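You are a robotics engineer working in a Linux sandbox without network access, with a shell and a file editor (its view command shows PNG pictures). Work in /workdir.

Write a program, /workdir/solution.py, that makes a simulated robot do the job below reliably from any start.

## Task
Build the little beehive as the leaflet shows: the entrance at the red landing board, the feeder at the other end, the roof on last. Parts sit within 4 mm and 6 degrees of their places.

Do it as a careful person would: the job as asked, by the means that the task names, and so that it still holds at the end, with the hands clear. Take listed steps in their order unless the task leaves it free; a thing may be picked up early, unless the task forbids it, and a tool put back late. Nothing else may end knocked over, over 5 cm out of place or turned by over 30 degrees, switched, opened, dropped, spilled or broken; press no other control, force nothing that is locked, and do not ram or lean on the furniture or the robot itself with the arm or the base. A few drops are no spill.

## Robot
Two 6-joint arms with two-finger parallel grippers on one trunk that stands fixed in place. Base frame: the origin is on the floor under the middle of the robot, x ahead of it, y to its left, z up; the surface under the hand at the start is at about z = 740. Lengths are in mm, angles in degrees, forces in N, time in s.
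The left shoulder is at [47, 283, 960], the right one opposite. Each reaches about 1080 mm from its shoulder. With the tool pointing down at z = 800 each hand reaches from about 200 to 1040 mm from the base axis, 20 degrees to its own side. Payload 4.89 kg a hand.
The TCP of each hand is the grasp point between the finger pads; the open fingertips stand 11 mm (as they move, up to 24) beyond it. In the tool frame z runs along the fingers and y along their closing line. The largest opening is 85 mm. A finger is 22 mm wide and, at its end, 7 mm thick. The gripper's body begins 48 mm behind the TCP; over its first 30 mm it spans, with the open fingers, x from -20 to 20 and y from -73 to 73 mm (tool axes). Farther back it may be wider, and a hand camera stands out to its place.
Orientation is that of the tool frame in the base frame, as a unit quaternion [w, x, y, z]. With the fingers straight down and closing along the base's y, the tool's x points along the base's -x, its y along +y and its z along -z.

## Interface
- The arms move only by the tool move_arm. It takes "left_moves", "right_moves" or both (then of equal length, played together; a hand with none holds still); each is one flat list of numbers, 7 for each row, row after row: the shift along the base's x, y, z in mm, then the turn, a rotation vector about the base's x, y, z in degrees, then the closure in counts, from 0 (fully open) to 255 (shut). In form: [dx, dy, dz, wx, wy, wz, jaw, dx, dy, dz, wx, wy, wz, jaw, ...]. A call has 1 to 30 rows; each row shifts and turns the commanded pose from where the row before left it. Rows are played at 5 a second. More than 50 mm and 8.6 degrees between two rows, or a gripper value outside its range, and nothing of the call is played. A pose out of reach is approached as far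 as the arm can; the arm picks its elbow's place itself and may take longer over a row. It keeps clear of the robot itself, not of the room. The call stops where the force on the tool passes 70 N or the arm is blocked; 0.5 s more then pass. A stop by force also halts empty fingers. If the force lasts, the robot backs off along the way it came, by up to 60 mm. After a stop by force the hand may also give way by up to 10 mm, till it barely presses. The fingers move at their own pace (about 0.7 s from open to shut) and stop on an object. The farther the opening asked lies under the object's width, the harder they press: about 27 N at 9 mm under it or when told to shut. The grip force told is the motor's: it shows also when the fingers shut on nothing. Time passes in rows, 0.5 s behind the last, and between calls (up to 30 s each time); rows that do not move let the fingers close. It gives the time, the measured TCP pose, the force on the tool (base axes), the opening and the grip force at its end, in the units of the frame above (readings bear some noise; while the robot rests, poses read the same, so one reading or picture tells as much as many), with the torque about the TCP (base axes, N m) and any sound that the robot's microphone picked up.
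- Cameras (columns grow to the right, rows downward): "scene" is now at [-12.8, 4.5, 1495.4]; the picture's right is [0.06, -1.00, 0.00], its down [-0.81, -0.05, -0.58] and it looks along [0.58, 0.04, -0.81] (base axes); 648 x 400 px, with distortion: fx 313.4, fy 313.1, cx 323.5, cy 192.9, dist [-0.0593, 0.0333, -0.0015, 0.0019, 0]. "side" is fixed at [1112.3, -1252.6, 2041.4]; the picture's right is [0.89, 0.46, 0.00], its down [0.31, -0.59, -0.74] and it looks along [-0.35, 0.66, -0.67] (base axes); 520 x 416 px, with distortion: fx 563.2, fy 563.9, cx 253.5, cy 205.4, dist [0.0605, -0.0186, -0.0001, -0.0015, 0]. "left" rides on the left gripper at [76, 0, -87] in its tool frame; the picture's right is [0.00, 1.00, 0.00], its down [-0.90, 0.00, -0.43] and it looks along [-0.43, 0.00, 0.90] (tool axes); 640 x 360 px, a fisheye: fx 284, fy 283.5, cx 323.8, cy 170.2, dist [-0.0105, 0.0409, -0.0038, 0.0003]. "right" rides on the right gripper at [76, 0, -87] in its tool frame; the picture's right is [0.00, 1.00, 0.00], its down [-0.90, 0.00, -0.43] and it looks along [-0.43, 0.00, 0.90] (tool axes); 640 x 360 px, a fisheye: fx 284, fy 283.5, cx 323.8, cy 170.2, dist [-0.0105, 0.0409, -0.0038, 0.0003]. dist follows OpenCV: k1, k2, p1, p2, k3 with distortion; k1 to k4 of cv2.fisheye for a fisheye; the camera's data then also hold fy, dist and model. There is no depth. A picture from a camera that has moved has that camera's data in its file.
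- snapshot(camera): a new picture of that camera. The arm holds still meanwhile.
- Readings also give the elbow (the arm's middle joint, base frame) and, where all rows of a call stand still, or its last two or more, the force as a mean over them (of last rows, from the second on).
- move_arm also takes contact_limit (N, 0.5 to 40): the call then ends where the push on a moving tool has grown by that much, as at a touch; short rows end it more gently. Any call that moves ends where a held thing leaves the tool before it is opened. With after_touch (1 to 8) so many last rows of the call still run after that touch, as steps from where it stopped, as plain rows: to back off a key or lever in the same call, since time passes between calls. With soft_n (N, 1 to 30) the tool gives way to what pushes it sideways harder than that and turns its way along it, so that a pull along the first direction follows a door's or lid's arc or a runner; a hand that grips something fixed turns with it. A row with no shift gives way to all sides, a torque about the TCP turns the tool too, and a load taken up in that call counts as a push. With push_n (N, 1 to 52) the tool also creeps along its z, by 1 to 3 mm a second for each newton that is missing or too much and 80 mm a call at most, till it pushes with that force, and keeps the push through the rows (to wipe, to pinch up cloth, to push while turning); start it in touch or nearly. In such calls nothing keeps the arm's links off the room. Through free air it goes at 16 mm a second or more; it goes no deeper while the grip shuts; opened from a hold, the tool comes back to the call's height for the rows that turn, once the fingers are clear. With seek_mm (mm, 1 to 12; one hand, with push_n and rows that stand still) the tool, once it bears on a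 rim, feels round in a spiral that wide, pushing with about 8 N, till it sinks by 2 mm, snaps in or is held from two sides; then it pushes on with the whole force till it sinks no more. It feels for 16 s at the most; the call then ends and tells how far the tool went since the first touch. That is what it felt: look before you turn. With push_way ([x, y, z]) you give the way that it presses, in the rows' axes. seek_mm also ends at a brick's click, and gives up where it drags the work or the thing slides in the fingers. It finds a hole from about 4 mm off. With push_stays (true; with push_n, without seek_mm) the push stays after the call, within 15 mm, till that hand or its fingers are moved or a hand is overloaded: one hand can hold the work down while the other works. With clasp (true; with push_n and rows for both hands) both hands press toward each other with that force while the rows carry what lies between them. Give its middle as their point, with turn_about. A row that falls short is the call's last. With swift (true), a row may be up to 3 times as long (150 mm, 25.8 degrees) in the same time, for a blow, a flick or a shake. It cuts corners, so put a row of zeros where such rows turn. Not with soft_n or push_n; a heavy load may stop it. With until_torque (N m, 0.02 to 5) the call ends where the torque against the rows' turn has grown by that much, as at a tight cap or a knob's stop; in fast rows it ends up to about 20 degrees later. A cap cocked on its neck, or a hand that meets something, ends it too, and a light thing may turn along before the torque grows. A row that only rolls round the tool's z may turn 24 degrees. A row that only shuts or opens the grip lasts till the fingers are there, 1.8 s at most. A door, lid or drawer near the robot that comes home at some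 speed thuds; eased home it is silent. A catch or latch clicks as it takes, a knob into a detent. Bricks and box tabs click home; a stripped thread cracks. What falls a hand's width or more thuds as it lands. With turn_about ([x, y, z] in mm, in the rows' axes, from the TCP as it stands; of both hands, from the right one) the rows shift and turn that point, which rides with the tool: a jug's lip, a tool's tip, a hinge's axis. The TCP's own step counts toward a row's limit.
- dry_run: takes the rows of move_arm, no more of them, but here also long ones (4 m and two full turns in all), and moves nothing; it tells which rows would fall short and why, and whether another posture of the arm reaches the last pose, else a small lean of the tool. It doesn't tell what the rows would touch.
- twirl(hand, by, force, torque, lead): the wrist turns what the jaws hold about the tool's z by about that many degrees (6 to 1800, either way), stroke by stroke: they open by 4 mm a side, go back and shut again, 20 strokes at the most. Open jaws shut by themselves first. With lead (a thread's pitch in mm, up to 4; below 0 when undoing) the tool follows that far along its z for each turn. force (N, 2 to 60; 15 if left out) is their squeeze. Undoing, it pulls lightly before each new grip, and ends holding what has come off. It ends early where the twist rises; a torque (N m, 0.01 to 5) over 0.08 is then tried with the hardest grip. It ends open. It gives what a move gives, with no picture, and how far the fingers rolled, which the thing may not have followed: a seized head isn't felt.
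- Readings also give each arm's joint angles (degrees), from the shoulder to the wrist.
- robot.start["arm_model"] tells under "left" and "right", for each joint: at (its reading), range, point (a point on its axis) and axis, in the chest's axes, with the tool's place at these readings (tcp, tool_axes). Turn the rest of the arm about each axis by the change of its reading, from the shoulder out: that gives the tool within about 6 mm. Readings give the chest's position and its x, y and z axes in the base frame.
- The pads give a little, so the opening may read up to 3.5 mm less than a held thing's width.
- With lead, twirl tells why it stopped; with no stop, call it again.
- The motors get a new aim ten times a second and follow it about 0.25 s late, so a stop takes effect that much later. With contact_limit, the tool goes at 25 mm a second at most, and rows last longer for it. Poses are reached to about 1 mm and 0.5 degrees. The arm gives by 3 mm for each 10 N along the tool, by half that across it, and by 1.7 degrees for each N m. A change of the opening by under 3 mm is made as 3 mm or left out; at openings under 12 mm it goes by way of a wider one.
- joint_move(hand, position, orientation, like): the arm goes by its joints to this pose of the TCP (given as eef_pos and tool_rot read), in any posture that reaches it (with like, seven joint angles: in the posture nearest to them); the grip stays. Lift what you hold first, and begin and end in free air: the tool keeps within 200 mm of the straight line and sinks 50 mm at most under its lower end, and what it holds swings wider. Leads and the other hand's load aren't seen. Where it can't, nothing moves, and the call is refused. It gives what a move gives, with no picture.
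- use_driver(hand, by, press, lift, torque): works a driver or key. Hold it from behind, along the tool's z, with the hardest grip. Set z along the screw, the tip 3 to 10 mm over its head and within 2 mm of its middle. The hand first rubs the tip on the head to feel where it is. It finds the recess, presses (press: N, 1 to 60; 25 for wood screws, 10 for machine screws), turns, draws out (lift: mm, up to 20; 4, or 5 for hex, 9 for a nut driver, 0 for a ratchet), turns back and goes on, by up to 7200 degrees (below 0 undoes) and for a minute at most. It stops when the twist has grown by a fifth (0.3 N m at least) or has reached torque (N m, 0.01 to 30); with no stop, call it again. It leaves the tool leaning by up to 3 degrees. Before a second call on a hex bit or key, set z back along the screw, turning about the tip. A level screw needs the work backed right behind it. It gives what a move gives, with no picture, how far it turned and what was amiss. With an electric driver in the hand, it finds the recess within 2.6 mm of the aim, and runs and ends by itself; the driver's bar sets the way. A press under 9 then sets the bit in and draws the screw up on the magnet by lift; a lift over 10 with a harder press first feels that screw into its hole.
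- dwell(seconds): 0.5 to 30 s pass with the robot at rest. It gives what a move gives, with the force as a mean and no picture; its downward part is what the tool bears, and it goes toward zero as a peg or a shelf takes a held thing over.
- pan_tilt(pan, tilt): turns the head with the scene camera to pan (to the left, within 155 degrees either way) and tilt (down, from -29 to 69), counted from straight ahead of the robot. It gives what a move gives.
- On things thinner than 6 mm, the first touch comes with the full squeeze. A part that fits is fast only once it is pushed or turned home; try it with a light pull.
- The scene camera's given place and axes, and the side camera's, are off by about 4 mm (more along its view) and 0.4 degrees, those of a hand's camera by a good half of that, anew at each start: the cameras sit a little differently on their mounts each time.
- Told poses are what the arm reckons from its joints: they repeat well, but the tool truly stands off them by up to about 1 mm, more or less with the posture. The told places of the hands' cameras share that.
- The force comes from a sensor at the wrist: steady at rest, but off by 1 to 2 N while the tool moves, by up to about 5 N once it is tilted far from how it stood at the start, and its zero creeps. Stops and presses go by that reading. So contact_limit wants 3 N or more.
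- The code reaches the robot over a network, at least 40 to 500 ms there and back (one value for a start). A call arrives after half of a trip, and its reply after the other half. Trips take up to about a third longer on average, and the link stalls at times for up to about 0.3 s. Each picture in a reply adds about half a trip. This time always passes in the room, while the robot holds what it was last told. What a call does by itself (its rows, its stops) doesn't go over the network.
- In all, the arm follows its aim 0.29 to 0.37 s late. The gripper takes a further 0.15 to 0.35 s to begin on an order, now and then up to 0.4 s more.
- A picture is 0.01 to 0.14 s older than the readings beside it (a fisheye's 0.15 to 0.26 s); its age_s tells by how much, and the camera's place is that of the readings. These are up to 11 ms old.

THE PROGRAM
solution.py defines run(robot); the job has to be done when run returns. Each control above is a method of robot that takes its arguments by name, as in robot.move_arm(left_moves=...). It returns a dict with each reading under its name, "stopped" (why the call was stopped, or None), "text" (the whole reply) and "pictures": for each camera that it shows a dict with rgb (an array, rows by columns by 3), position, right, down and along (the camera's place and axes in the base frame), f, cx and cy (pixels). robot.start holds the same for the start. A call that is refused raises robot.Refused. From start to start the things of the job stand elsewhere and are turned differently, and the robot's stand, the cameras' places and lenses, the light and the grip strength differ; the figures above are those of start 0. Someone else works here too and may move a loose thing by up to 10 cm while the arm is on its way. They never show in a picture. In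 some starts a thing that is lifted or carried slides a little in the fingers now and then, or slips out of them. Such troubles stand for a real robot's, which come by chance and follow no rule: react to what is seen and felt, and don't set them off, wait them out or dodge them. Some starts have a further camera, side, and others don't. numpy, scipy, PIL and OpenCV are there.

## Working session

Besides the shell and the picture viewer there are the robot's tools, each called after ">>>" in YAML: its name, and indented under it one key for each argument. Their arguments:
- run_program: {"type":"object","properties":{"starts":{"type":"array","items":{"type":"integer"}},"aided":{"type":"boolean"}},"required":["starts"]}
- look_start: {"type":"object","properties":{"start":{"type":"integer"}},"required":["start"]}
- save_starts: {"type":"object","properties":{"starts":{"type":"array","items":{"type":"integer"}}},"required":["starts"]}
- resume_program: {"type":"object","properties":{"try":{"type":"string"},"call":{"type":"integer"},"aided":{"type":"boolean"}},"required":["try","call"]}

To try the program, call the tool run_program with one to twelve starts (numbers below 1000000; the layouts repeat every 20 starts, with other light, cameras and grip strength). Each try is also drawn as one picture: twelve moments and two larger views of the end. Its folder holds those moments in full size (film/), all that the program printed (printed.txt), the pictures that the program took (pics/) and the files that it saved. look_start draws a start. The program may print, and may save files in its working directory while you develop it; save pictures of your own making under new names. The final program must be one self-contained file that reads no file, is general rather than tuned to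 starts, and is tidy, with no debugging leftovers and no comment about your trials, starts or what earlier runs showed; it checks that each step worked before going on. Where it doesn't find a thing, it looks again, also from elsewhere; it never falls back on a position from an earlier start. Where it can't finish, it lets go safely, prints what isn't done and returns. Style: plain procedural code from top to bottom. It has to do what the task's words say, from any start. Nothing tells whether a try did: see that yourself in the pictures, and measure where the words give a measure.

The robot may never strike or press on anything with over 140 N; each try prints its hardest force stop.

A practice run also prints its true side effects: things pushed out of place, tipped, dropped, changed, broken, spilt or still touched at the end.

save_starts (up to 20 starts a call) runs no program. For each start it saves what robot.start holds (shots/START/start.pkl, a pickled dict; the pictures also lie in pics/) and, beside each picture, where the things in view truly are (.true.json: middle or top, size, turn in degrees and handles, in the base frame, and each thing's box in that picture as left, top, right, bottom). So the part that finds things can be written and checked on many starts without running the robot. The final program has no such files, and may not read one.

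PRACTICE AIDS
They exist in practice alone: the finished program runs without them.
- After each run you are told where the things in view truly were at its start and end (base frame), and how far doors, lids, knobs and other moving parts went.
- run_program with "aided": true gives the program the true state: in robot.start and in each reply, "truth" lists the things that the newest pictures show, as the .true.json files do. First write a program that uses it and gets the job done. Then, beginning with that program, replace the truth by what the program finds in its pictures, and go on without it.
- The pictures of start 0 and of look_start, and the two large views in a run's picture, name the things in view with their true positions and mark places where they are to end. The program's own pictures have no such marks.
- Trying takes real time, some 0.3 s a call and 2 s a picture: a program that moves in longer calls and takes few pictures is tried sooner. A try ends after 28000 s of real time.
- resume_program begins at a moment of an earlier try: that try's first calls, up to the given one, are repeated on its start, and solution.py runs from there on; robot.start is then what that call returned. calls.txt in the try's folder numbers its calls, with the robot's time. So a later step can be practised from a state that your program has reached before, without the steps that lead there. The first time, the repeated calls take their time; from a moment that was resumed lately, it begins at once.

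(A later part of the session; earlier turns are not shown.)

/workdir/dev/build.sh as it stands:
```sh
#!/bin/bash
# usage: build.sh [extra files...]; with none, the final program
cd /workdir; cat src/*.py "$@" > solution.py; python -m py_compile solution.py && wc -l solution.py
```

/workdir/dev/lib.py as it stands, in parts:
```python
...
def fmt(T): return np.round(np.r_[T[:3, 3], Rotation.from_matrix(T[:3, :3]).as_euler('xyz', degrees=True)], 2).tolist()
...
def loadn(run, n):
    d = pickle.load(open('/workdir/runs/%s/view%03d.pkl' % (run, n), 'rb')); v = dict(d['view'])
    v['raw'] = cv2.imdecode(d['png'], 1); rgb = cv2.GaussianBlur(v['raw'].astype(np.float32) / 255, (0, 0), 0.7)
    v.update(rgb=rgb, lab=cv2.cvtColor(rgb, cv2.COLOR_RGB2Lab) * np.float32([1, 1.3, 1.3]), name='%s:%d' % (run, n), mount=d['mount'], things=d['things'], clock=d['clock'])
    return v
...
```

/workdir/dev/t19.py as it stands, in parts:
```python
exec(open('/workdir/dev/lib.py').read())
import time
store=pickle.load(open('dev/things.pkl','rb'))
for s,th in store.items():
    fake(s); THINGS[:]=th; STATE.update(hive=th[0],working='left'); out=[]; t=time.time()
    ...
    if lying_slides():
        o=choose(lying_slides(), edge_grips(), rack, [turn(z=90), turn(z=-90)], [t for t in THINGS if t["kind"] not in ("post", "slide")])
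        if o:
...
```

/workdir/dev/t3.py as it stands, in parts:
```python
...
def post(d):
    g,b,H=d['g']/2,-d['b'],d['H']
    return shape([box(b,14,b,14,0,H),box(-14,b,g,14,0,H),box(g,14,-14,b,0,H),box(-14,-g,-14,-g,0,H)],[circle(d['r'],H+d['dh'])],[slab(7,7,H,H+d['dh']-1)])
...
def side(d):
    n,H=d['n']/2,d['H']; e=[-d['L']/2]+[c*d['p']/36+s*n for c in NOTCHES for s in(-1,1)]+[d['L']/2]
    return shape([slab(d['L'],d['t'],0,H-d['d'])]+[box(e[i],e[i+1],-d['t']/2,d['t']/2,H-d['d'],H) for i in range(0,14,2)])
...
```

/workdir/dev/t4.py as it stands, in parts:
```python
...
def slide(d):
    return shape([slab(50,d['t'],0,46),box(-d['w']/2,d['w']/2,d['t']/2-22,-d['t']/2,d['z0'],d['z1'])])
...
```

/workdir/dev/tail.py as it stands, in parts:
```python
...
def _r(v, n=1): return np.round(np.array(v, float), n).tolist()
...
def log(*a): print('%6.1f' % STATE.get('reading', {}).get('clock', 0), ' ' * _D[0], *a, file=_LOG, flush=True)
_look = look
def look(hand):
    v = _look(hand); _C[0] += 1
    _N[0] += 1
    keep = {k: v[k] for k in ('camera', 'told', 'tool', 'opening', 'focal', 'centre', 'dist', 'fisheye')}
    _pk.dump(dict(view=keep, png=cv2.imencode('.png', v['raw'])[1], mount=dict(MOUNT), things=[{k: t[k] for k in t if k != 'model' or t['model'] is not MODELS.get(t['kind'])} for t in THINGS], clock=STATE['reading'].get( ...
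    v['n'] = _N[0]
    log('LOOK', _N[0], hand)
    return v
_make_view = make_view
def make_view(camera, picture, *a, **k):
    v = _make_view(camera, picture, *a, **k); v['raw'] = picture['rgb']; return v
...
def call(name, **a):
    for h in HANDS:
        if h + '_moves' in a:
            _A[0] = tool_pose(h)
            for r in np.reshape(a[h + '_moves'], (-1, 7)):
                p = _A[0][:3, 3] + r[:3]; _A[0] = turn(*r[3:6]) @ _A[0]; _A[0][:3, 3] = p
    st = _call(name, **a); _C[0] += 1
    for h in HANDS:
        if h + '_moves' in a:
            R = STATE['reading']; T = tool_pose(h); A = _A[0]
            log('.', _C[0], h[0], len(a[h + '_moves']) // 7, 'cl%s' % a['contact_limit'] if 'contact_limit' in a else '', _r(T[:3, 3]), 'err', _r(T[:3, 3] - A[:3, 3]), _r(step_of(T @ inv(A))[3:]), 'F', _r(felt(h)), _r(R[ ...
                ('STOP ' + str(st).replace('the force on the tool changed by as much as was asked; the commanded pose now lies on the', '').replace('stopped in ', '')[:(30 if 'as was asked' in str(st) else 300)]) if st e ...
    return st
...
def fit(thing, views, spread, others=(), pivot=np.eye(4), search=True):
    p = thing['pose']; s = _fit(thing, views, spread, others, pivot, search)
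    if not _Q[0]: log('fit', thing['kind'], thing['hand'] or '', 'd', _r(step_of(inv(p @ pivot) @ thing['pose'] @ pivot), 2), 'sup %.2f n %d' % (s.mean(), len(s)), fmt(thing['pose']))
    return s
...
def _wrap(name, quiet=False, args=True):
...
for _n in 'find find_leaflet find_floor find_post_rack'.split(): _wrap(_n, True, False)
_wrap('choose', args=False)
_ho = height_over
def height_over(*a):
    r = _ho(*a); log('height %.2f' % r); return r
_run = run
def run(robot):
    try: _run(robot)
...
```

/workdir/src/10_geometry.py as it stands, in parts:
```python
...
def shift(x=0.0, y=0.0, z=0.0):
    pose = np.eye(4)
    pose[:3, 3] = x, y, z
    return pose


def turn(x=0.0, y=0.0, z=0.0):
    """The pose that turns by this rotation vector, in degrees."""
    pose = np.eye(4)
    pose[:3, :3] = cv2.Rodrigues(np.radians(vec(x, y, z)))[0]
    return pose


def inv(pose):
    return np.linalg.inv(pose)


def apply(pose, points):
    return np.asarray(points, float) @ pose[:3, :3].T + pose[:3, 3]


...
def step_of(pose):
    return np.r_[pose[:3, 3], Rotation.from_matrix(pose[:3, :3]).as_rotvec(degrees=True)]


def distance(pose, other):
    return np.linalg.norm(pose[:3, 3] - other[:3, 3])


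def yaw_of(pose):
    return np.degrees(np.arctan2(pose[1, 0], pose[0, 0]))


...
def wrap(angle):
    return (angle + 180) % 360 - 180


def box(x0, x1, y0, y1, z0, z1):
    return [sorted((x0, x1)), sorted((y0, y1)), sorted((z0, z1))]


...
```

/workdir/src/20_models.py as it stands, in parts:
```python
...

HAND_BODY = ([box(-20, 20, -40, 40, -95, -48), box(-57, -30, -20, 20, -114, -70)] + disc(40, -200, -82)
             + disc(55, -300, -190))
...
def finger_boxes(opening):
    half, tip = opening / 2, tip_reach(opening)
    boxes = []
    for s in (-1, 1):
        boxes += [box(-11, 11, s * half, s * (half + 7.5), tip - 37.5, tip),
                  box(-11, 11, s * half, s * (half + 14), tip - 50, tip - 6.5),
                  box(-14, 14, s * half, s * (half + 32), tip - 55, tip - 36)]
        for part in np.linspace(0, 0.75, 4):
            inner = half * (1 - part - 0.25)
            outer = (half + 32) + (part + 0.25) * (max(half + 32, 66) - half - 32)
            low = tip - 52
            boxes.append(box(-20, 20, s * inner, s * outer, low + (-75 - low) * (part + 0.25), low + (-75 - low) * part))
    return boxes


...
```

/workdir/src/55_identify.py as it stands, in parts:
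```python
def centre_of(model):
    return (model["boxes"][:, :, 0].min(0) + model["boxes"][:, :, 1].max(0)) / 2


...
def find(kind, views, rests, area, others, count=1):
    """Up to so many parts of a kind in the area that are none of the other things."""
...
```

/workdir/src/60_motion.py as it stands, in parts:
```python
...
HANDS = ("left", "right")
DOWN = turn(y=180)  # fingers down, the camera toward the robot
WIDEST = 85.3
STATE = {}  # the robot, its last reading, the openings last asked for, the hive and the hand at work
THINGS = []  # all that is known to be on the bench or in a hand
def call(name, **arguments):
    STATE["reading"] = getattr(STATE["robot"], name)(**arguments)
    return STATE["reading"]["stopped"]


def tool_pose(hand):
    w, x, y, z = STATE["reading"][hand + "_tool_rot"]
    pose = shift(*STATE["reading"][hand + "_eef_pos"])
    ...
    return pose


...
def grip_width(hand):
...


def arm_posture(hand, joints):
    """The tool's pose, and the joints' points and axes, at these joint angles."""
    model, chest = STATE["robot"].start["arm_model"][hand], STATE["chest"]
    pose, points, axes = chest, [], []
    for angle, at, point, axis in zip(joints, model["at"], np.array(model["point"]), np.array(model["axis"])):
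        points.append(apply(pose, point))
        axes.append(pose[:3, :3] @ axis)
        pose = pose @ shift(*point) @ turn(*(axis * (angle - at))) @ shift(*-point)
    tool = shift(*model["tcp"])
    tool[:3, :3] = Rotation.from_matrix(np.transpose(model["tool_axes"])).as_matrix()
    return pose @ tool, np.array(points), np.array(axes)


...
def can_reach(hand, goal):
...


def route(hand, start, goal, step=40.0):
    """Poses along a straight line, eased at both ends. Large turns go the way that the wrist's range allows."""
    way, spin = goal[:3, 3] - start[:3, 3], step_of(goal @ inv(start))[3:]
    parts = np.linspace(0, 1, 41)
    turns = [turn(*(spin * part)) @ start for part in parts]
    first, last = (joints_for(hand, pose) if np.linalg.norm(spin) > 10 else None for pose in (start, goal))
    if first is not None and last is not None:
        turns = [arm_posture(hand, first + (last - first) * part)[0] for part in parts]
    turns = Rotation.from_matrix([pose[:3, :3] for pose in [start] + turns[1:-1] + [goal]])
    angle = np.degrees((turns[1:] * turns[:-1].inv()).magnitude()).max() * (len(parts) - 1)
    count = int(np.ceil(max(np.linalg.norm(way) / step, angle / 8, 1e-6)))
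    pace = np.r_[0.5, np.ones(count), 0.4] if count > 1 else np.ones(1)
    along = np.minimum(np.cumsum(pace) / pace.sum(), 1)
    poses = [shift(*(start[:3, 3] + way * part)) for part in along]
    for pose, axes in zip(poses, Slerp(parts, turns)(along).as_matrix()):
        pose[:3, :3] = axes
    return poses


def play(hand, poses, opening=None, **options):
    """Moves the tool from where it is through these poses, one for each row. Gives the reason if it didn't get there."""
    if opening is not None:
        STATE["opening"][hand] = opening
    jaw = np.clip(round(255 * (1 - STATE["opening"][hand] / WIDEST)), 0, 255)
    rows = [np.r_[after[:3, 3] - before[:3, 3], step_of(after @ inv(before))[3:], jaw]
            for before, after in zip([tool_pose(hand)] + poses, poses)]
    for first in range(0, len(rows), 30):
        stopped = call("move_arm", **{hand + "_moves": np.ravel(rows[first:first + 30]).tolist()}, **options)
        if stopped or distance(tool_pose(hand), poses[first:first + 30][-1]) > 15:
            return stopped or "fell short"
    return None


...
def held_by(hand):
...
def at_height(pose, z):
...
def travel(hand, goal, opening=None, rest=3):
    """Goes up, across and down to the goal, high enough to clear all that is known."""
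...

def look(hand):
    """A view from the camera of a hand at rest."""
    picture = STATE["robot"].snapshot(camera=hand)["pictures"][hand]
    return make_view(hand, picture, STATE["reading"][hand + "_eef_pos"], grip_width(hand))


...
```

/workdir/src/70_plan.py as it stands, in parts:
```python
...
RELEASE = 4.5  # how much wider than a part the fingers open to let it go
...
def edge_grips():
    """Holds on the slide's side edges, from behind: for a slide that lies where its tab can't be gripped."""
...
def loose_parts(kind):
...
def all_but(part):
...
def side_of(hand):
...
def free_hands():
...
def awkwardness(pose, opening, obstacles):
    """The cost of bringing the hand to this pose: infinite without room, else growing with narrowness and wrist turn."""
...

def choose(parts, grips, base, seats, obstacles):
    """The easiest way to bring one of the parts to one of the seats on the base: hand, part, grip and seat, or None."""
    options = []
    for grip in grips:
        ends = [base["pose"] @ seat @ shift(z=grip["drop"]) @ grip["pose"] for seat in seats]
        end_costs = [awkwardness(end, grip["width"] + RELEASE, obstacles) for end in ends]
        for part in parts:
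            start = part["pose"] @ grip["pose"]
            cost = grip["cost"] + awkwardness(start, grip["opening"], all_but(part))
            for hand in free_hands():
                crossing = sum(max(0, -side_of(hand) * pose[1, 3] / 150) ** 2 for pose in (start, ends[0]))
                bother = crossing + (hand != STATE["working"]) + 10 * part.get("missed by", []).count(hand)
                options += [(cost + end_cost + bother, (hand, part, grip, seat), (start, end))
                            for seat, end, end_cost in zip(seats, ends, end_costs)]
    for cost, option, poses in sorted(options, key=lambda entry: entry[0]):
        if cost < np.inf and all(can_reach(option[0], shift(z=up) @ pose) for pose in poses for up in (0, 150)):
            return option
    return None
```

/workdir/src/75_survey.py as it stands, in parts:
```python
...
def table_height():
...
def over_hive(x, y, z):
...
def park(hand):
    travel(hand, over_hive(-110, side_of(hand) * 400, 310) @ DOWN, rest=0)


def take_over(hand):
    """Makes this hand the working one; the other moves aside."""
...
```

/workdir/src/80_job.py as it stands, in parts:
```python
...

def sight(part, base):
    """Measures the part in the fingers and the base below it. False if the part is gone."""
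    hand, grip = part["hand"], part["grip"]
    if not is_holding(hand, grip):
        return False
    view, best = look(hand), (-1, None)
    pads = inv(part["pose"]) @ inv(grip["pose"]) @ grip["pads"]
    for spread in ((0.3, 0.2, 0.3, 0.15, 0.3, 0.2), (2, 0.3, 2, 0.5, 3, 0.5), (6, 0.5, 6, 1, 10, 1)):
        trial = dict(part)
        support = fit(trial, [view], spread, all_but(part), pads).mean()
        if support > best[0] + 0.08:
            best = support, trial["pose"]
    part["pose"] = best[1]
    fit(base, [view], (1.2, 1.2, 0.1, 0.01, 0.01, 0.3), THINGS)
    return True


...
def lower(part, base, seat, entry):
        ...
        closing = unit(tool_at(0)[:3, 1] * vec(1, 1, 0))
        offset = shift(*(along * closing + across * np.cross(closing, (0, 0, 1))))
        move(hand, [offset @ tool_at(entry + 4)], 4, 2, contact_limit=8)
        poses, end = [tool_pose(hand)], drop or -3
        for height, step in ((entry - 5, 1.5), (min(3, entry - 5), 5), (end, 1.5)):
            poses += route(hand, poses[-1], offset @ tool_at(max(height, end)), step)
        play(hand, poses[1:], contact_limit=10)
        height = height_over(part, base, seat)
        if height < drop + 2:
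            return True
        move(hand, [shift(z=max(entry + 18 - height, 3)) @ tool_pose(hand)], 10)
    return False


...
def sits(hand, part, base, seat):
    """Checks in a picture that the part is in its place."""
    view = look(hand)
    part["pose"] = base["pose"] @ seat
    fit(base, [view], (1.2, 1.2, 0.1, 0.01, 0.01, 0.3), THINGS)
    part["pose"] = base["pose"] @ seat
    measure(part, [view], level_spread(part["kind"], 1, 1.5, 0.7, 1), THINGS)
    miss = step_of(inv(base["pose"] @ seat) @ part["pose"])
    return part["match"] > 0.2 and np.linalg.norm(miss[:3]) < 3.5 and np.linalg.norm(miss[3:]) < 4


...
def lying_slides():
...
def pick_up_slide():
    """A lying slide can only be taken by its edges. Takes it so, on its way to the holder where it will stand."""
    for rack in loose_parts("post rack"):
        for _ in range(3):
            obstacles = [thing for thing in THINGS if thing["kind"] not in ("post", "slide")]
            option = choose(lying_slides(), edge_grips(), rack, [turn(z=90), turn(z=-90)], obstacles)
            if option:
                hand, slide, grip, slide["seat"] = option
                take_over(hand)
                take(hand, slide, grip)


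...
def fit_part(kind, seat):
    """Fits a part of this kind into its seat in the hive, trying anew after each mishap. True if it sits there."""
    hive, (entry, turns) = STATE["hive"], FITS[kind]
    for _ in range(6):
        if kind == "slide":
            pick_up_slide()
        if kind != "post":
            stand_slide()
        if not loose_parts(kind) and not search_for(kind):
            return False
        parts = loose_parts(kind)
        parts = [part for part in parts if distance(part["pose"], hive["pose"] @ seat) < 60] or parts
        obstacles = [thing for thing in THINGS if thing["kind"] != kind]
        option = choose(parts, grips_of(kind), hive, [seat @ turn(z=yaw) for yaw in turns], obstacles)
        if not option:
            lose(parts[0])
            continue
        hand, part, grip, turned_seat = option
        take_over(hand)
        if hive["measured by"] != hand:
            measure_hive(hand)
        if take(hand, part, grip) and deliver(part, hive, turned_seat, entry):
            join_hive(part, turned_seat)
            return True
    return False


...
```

```bash
cd /workdir; python - <<'E'
def sub(p,a,b):
    s=open(p).read(); assert a in s,(p,a); open(p,'w').write(s.replace(a,b))
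sub('src/20_models.py','box(-20, 20, -40, 40, -95, -48)','box(-20, 20, -40, 40, -95, -54)')
sub('src/20_models.py','inner = half * (1 - part - 0.25)','inner = max(half * (1 - part - 0.25), min(half, 8))')
sub('src/60_motion.py','''def play(hand, poses, opening=None, **options):
    """Moves the tool from where it is through these poses, one for each row. Gives the reason if it didn't get there."""
    if opening is not None:
        STATE["opening"][hand] = opening
    jaw = np.clip(round(255 * (1 - STATE["opening"][hand] / WIDEST)), 0, 255)
    rows = [np.r_[after[:3, 3] - before[:3, 3], step_of(after @ inv(before))[3:], jaw]
            for before, after in zip([tool_pose(hand)] + poses, poses)]
    for first in range(0, len(rows), 30):
        stopped = call("move_arm", **{hand + "_moves": np.ravel(rows[first:first + 30]).tolist()}, **options)
        if stopped or distance(tool_pose(hand), poses[first:first + 30][-1]) > 15:
            return stopped or "fell short"
    return None
''','''def rows_through(hand, poses):
    """The argument of move_arm or dry_run that takes the tool from where it is through these poses."""
    jaw = np.clip(round(255 * (1 - STATE["opening"][hand] / WIDEST)), 0, 255)
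    rows = [np.r_[after[:3, 3] - before[:3, 3], step_of(after @ inv(before))[3:], jaw]
            for before, after in zip([tool_pose(hand)] + poses, poses)]
    return {hand + "_moves": np.ravel(rows).tolist()}


def play(hand, poses, opening=None, **options):
    """Moves the tool through these poses, one for each row. Gives the reason if it didn't get there."""
    if opening is not None:
        STATE["opening"][hand] = opening
    for first in range(0, len(poses), 30):
        stretch = poses[first:first + 30]
        stopped = call("move_arm", **rows_through(hand, stretch), **options)
        if stopped or distance(tool_pose(hand), stretch[-1]) > 4:
            return stopped or "fell short"
    return None
''')
sub('src/60_motion.py','''    model, chest = STATE["robot"].start["arm_model"][hand], STATE["chest"]''','''    model, chest = STATE["robot"].start["arm_model"][hand], STATE["chest"]''')
sub('src/60_motion.py','''def look(hand):''','''def way_is_clear(hand, start, end):
    """Asks the robot whether the hand gets to the start and on to the end without meeting a limit or the robot itself."""
    poses, height = [tool_pose(hand)], max(start[2, 3], end[2, 3]) + 150
    for goal in (at_height(poses[0], height), at_height(start, height), start,
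                 at_height(start, height), at_height(end, height), end):
        poses += route(hand, poses[-1], goal)[::-8][::-1]
    return "fall short" not in STATE["robot"].dry_run(**rows_through(hand, poses[1:]))["text"]


def look(hand):''')
s=open('src/70_plan.py').read()
s=s[:s.index('def choose(')]+'''def crossing(hand, pose):
    """The cost of having the hand's wrist on the other arm's side."""
    return max(0, -side_of(hand) * apply(pose, (0, 0, -250))[1] / 150) ** 2


def choose(parts, grips, base, seats, obstacles, burden=None):
    """The easiest way to bring one of the parts to one of the seats on the base: hand, part, grip and seat, or None.
    That hand becomes the working one. The burden is a further cost for each hand."""
    options = []
    for grip in grips:
        ends = [base["pose"] @ seat @ shift(z=grip["drop"]) @ grip["pose"] for seat in seats]
        end_costs = [awkwardness(end, grip["width"] + RELEASE, obstacles) for end in ends]
        for part in parts:
            start = part["pose"] @ grip["pose"]
            cost = grip["cost"] + awkwardness(start, grip["opening"], all_but(part))
            for hand in free_hands():
                bother = (burden[hand] if burden else hand != STATE["working"]) + 10 * part.get("missed by", []).count(hand)
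                options += [(cost + end_cost + bother + crossing(hand, start) + crossing(hand, end),
                             (hand, part, grip, seat), (start, end)) for seat, end, end_cost in zip(seats, ends, end_costs)]
    for cost, option, poses in sorted(options, key=lambda entry: entry[0]):
        hand = option[0]
        if cost < np.inf and all(can_reach(hand, shift(z=up) @ pose) for pose in poses for up in (0, 150)):
            take_over(hand)
            if way_is_clear(hand, *poses):
                return option
    return None


'''
open('src/70_plan.py','w').write(s)
sub('src/75_survey.py','travel(hand, over_hive(-110, side_of(hand) * 400, 310) @ DOWN, rest=0)','travel(hand, shift(430, side_of(hand) * 600, table_height() + 340) @ DOWN, rest=0)')
sub('src/80_job.py','''            option = choose(lying_slides(), edge_grips(), rack, [turn(z=90), turn(z=-90)], obstacles)
            if option:
                hand, slide, grip, slide["seat"] = option
                take_over(hand)
''','''            burden = {hand: sum(crossing(other, post["pose"]) for post in loose_parts("post"))
                      for hand, other in (HANDS, HANDS[::-1])}
            option = choose(lying_slides(), edge_grips(), rack, [turn(z=90), turn(z=-90)], obstacles, burden)
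            if option:
                hand, slide, grip, slide["seat"] = option
''')
sub('src/80_job.py','''        hand, part, grip, turned_seat = option
        take_over(hand)
''','''        hand, part, grip, turned_seat = option
''')
sub('src/80_job.py','''def sight(part, base):''','''def adjust(base, view):
    """Corrects the pose of the hive or of a rack a little, if the view shows it well."""
    trial = dict(base)
    if fit(trial, [view], (1.2, 1.2, 0.1, 0.01, 0.01, 0.3), [trial] + all_but(base)).mean() > 0.3:
        base["pose"] = trial["pose"]


def sight(part, base):''')
sub('src/80_job.py','''    part["pose"] = best[1]
    fit(base, [view], (1.2, 1.2, 0.1, 0.01, 0.01, 0.3), THINGS)''','''    part["pose"] = best[1]
    adjust(base, view)''')
sub('src/80_job.py','''    part["pose"] = base["pose"] @ seat
    fit(base, [view], (1.2, 1.2, 0.1, 0.01, 0.01, 0.3), THINGS)''','''    part["pose"] = base["pose"] @ seat
    adjust(base, view)''')
sub('src/80_job.py','if height < drop + 2:','if height < max(drop + 2.5, min(entry / 2, 14)):')
sub('dev/tail.py','''def look(hand):
    v = _look(hand); _C[0] += 1''','''_TR = [None]
def look(hand):
    r = STATE["robot"].snapshot(camera=hand); _TR[0] = r.get('truth')
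    v = make_view(hand, r["pictures"][hand], STATE["reading"][hand + "_eef_pos"], grip_width(hand)); _C[0] += 1''')
sub('dev/tail.py',"clock=STATE['reading'].get('clock')), open","clock=STATE['reading'].get('clock'), truth=_TR[0]), open")
sub('dev/tail.py',"""    log('LOOK', _N[0], hand)
""","""    p = held_by(hand); x = ''
    if p and _TR[0]:
        P = tool_pose(hand) @ p['pose']; c = apply(P, centre_of(p['model'])); t = min(_TR[0], key=lambda t: np.linalg.norm(c - t['centre']))
        x = 'TRUE %s off %s yaw %s tilt %s' % (t['name'], _r(t['centre'] - c), _r(wrap(t['yaw'] - yaw_of(P))), t['tilt'])
    log('LOOK', _N[0], hand, x)
""")
sub('dev/tail.py',"if distance(T, A) > 15 else ''","if 'out of reach' in R['text'] else ''")
sub('dev/tail.py',"'SHORT ' + R['text'][:400]","'SHORT ' + R['text'][R['text'].find('out of reach'):][:200]")
sub('dev/tail.py',"_wrap('choose', args=False)","""_wrap('choose', args=False)
_wic = way_is_clear
def way_is_clear(*a):
    r = _wic(*a); _C[0] += 1
    if not r: log('DRY-F', a[0], fmt(a[1]), fmt(a[2]))
    return r""")
sub('dev/lib.py',"clock=d['clock'])","clock=d['clock'], truth=d.get('truth'))")
sub('dev/t19.py',"import time","import time\ndef take_over(h): STATE['working']=h\ndef way_is_clear(*a): return True")
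sub('dev/t19.py','''("post", "slide")])''','''("post", "slide")], {hand: sum(crossing(other, post["pose"]) for post in loose_parts("post")) for hand, other in (HANDS, HANDS[::-1])})''')
E
python dev/t19.py | grep slide; dev/build.sh dev/tail.py
```

```text
1 slide right [418.59, -97.86, 739.67, 20.43, 0.19, -88.62] grip [0.0, 12.34, 32.01, -180.0, -57.0, -90.0] lean 36.56821707289359 gap 5.399208601731214 seat -90.0
14 slide right [494.66, -35.43, 740.12, 57.58, -0.32, 89.95] grip [0.0, 3.81, 47.21, 180.0, 15.0, 90.0] lean 42.58388539061215 gap 3.8692784125863966 seat 90.0
2 slide right [640.16, -231.29, 741.22, 57.13, -2.3, -10.34] grip [0.0, 13.82, 38.03, -180.0, -70.0, -90.0] lean 13.073148352005887 gap 11.176067881808262 seat -90.0
0 slide right [679.59, 88.23, 739.3, 55.91, 2.12, -134.35] grip [0.0, 12.34, 32.01, -180.0, -57.0, -90.0] lean 2.382973897634514 gap 3.839131791013884 seat -90.0
9 slide left [484.42, 183.73, 740.83, 58.13, -0.05, 144.09] grip [0.0, 7.36, 45.74, 180.0, 30.0, 90.0] lean 28.134247454196128 gap 10.143004782108736 seat 90.0
11 slide right [593.1, 104.96, 740.08, 55.26, 3.58, -178.12] grip [0.0, 12.34, 41.01, -180.0, -57.0, -90.0] lean 3.9802043704333414 gap 11.637181247647074 seat -90.0
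12 slide right [589.84, -60.94, 739.39, 54.91, -1.31, -82.39] grip [0.0, 7.36, 45.74, -180.0, -30.0, -90.0] lean 24.9397093714891 gap 9.51625351866884 seat -90.0
1405 solution.py
```

```bash
cd /workdir; sed -i 's|angle / 8, 1e-6|angle / 7.5, 1e-6|' src/60_motion.py; dev/build.sh dev/tail.py
```

```text
1405 solution.py
```

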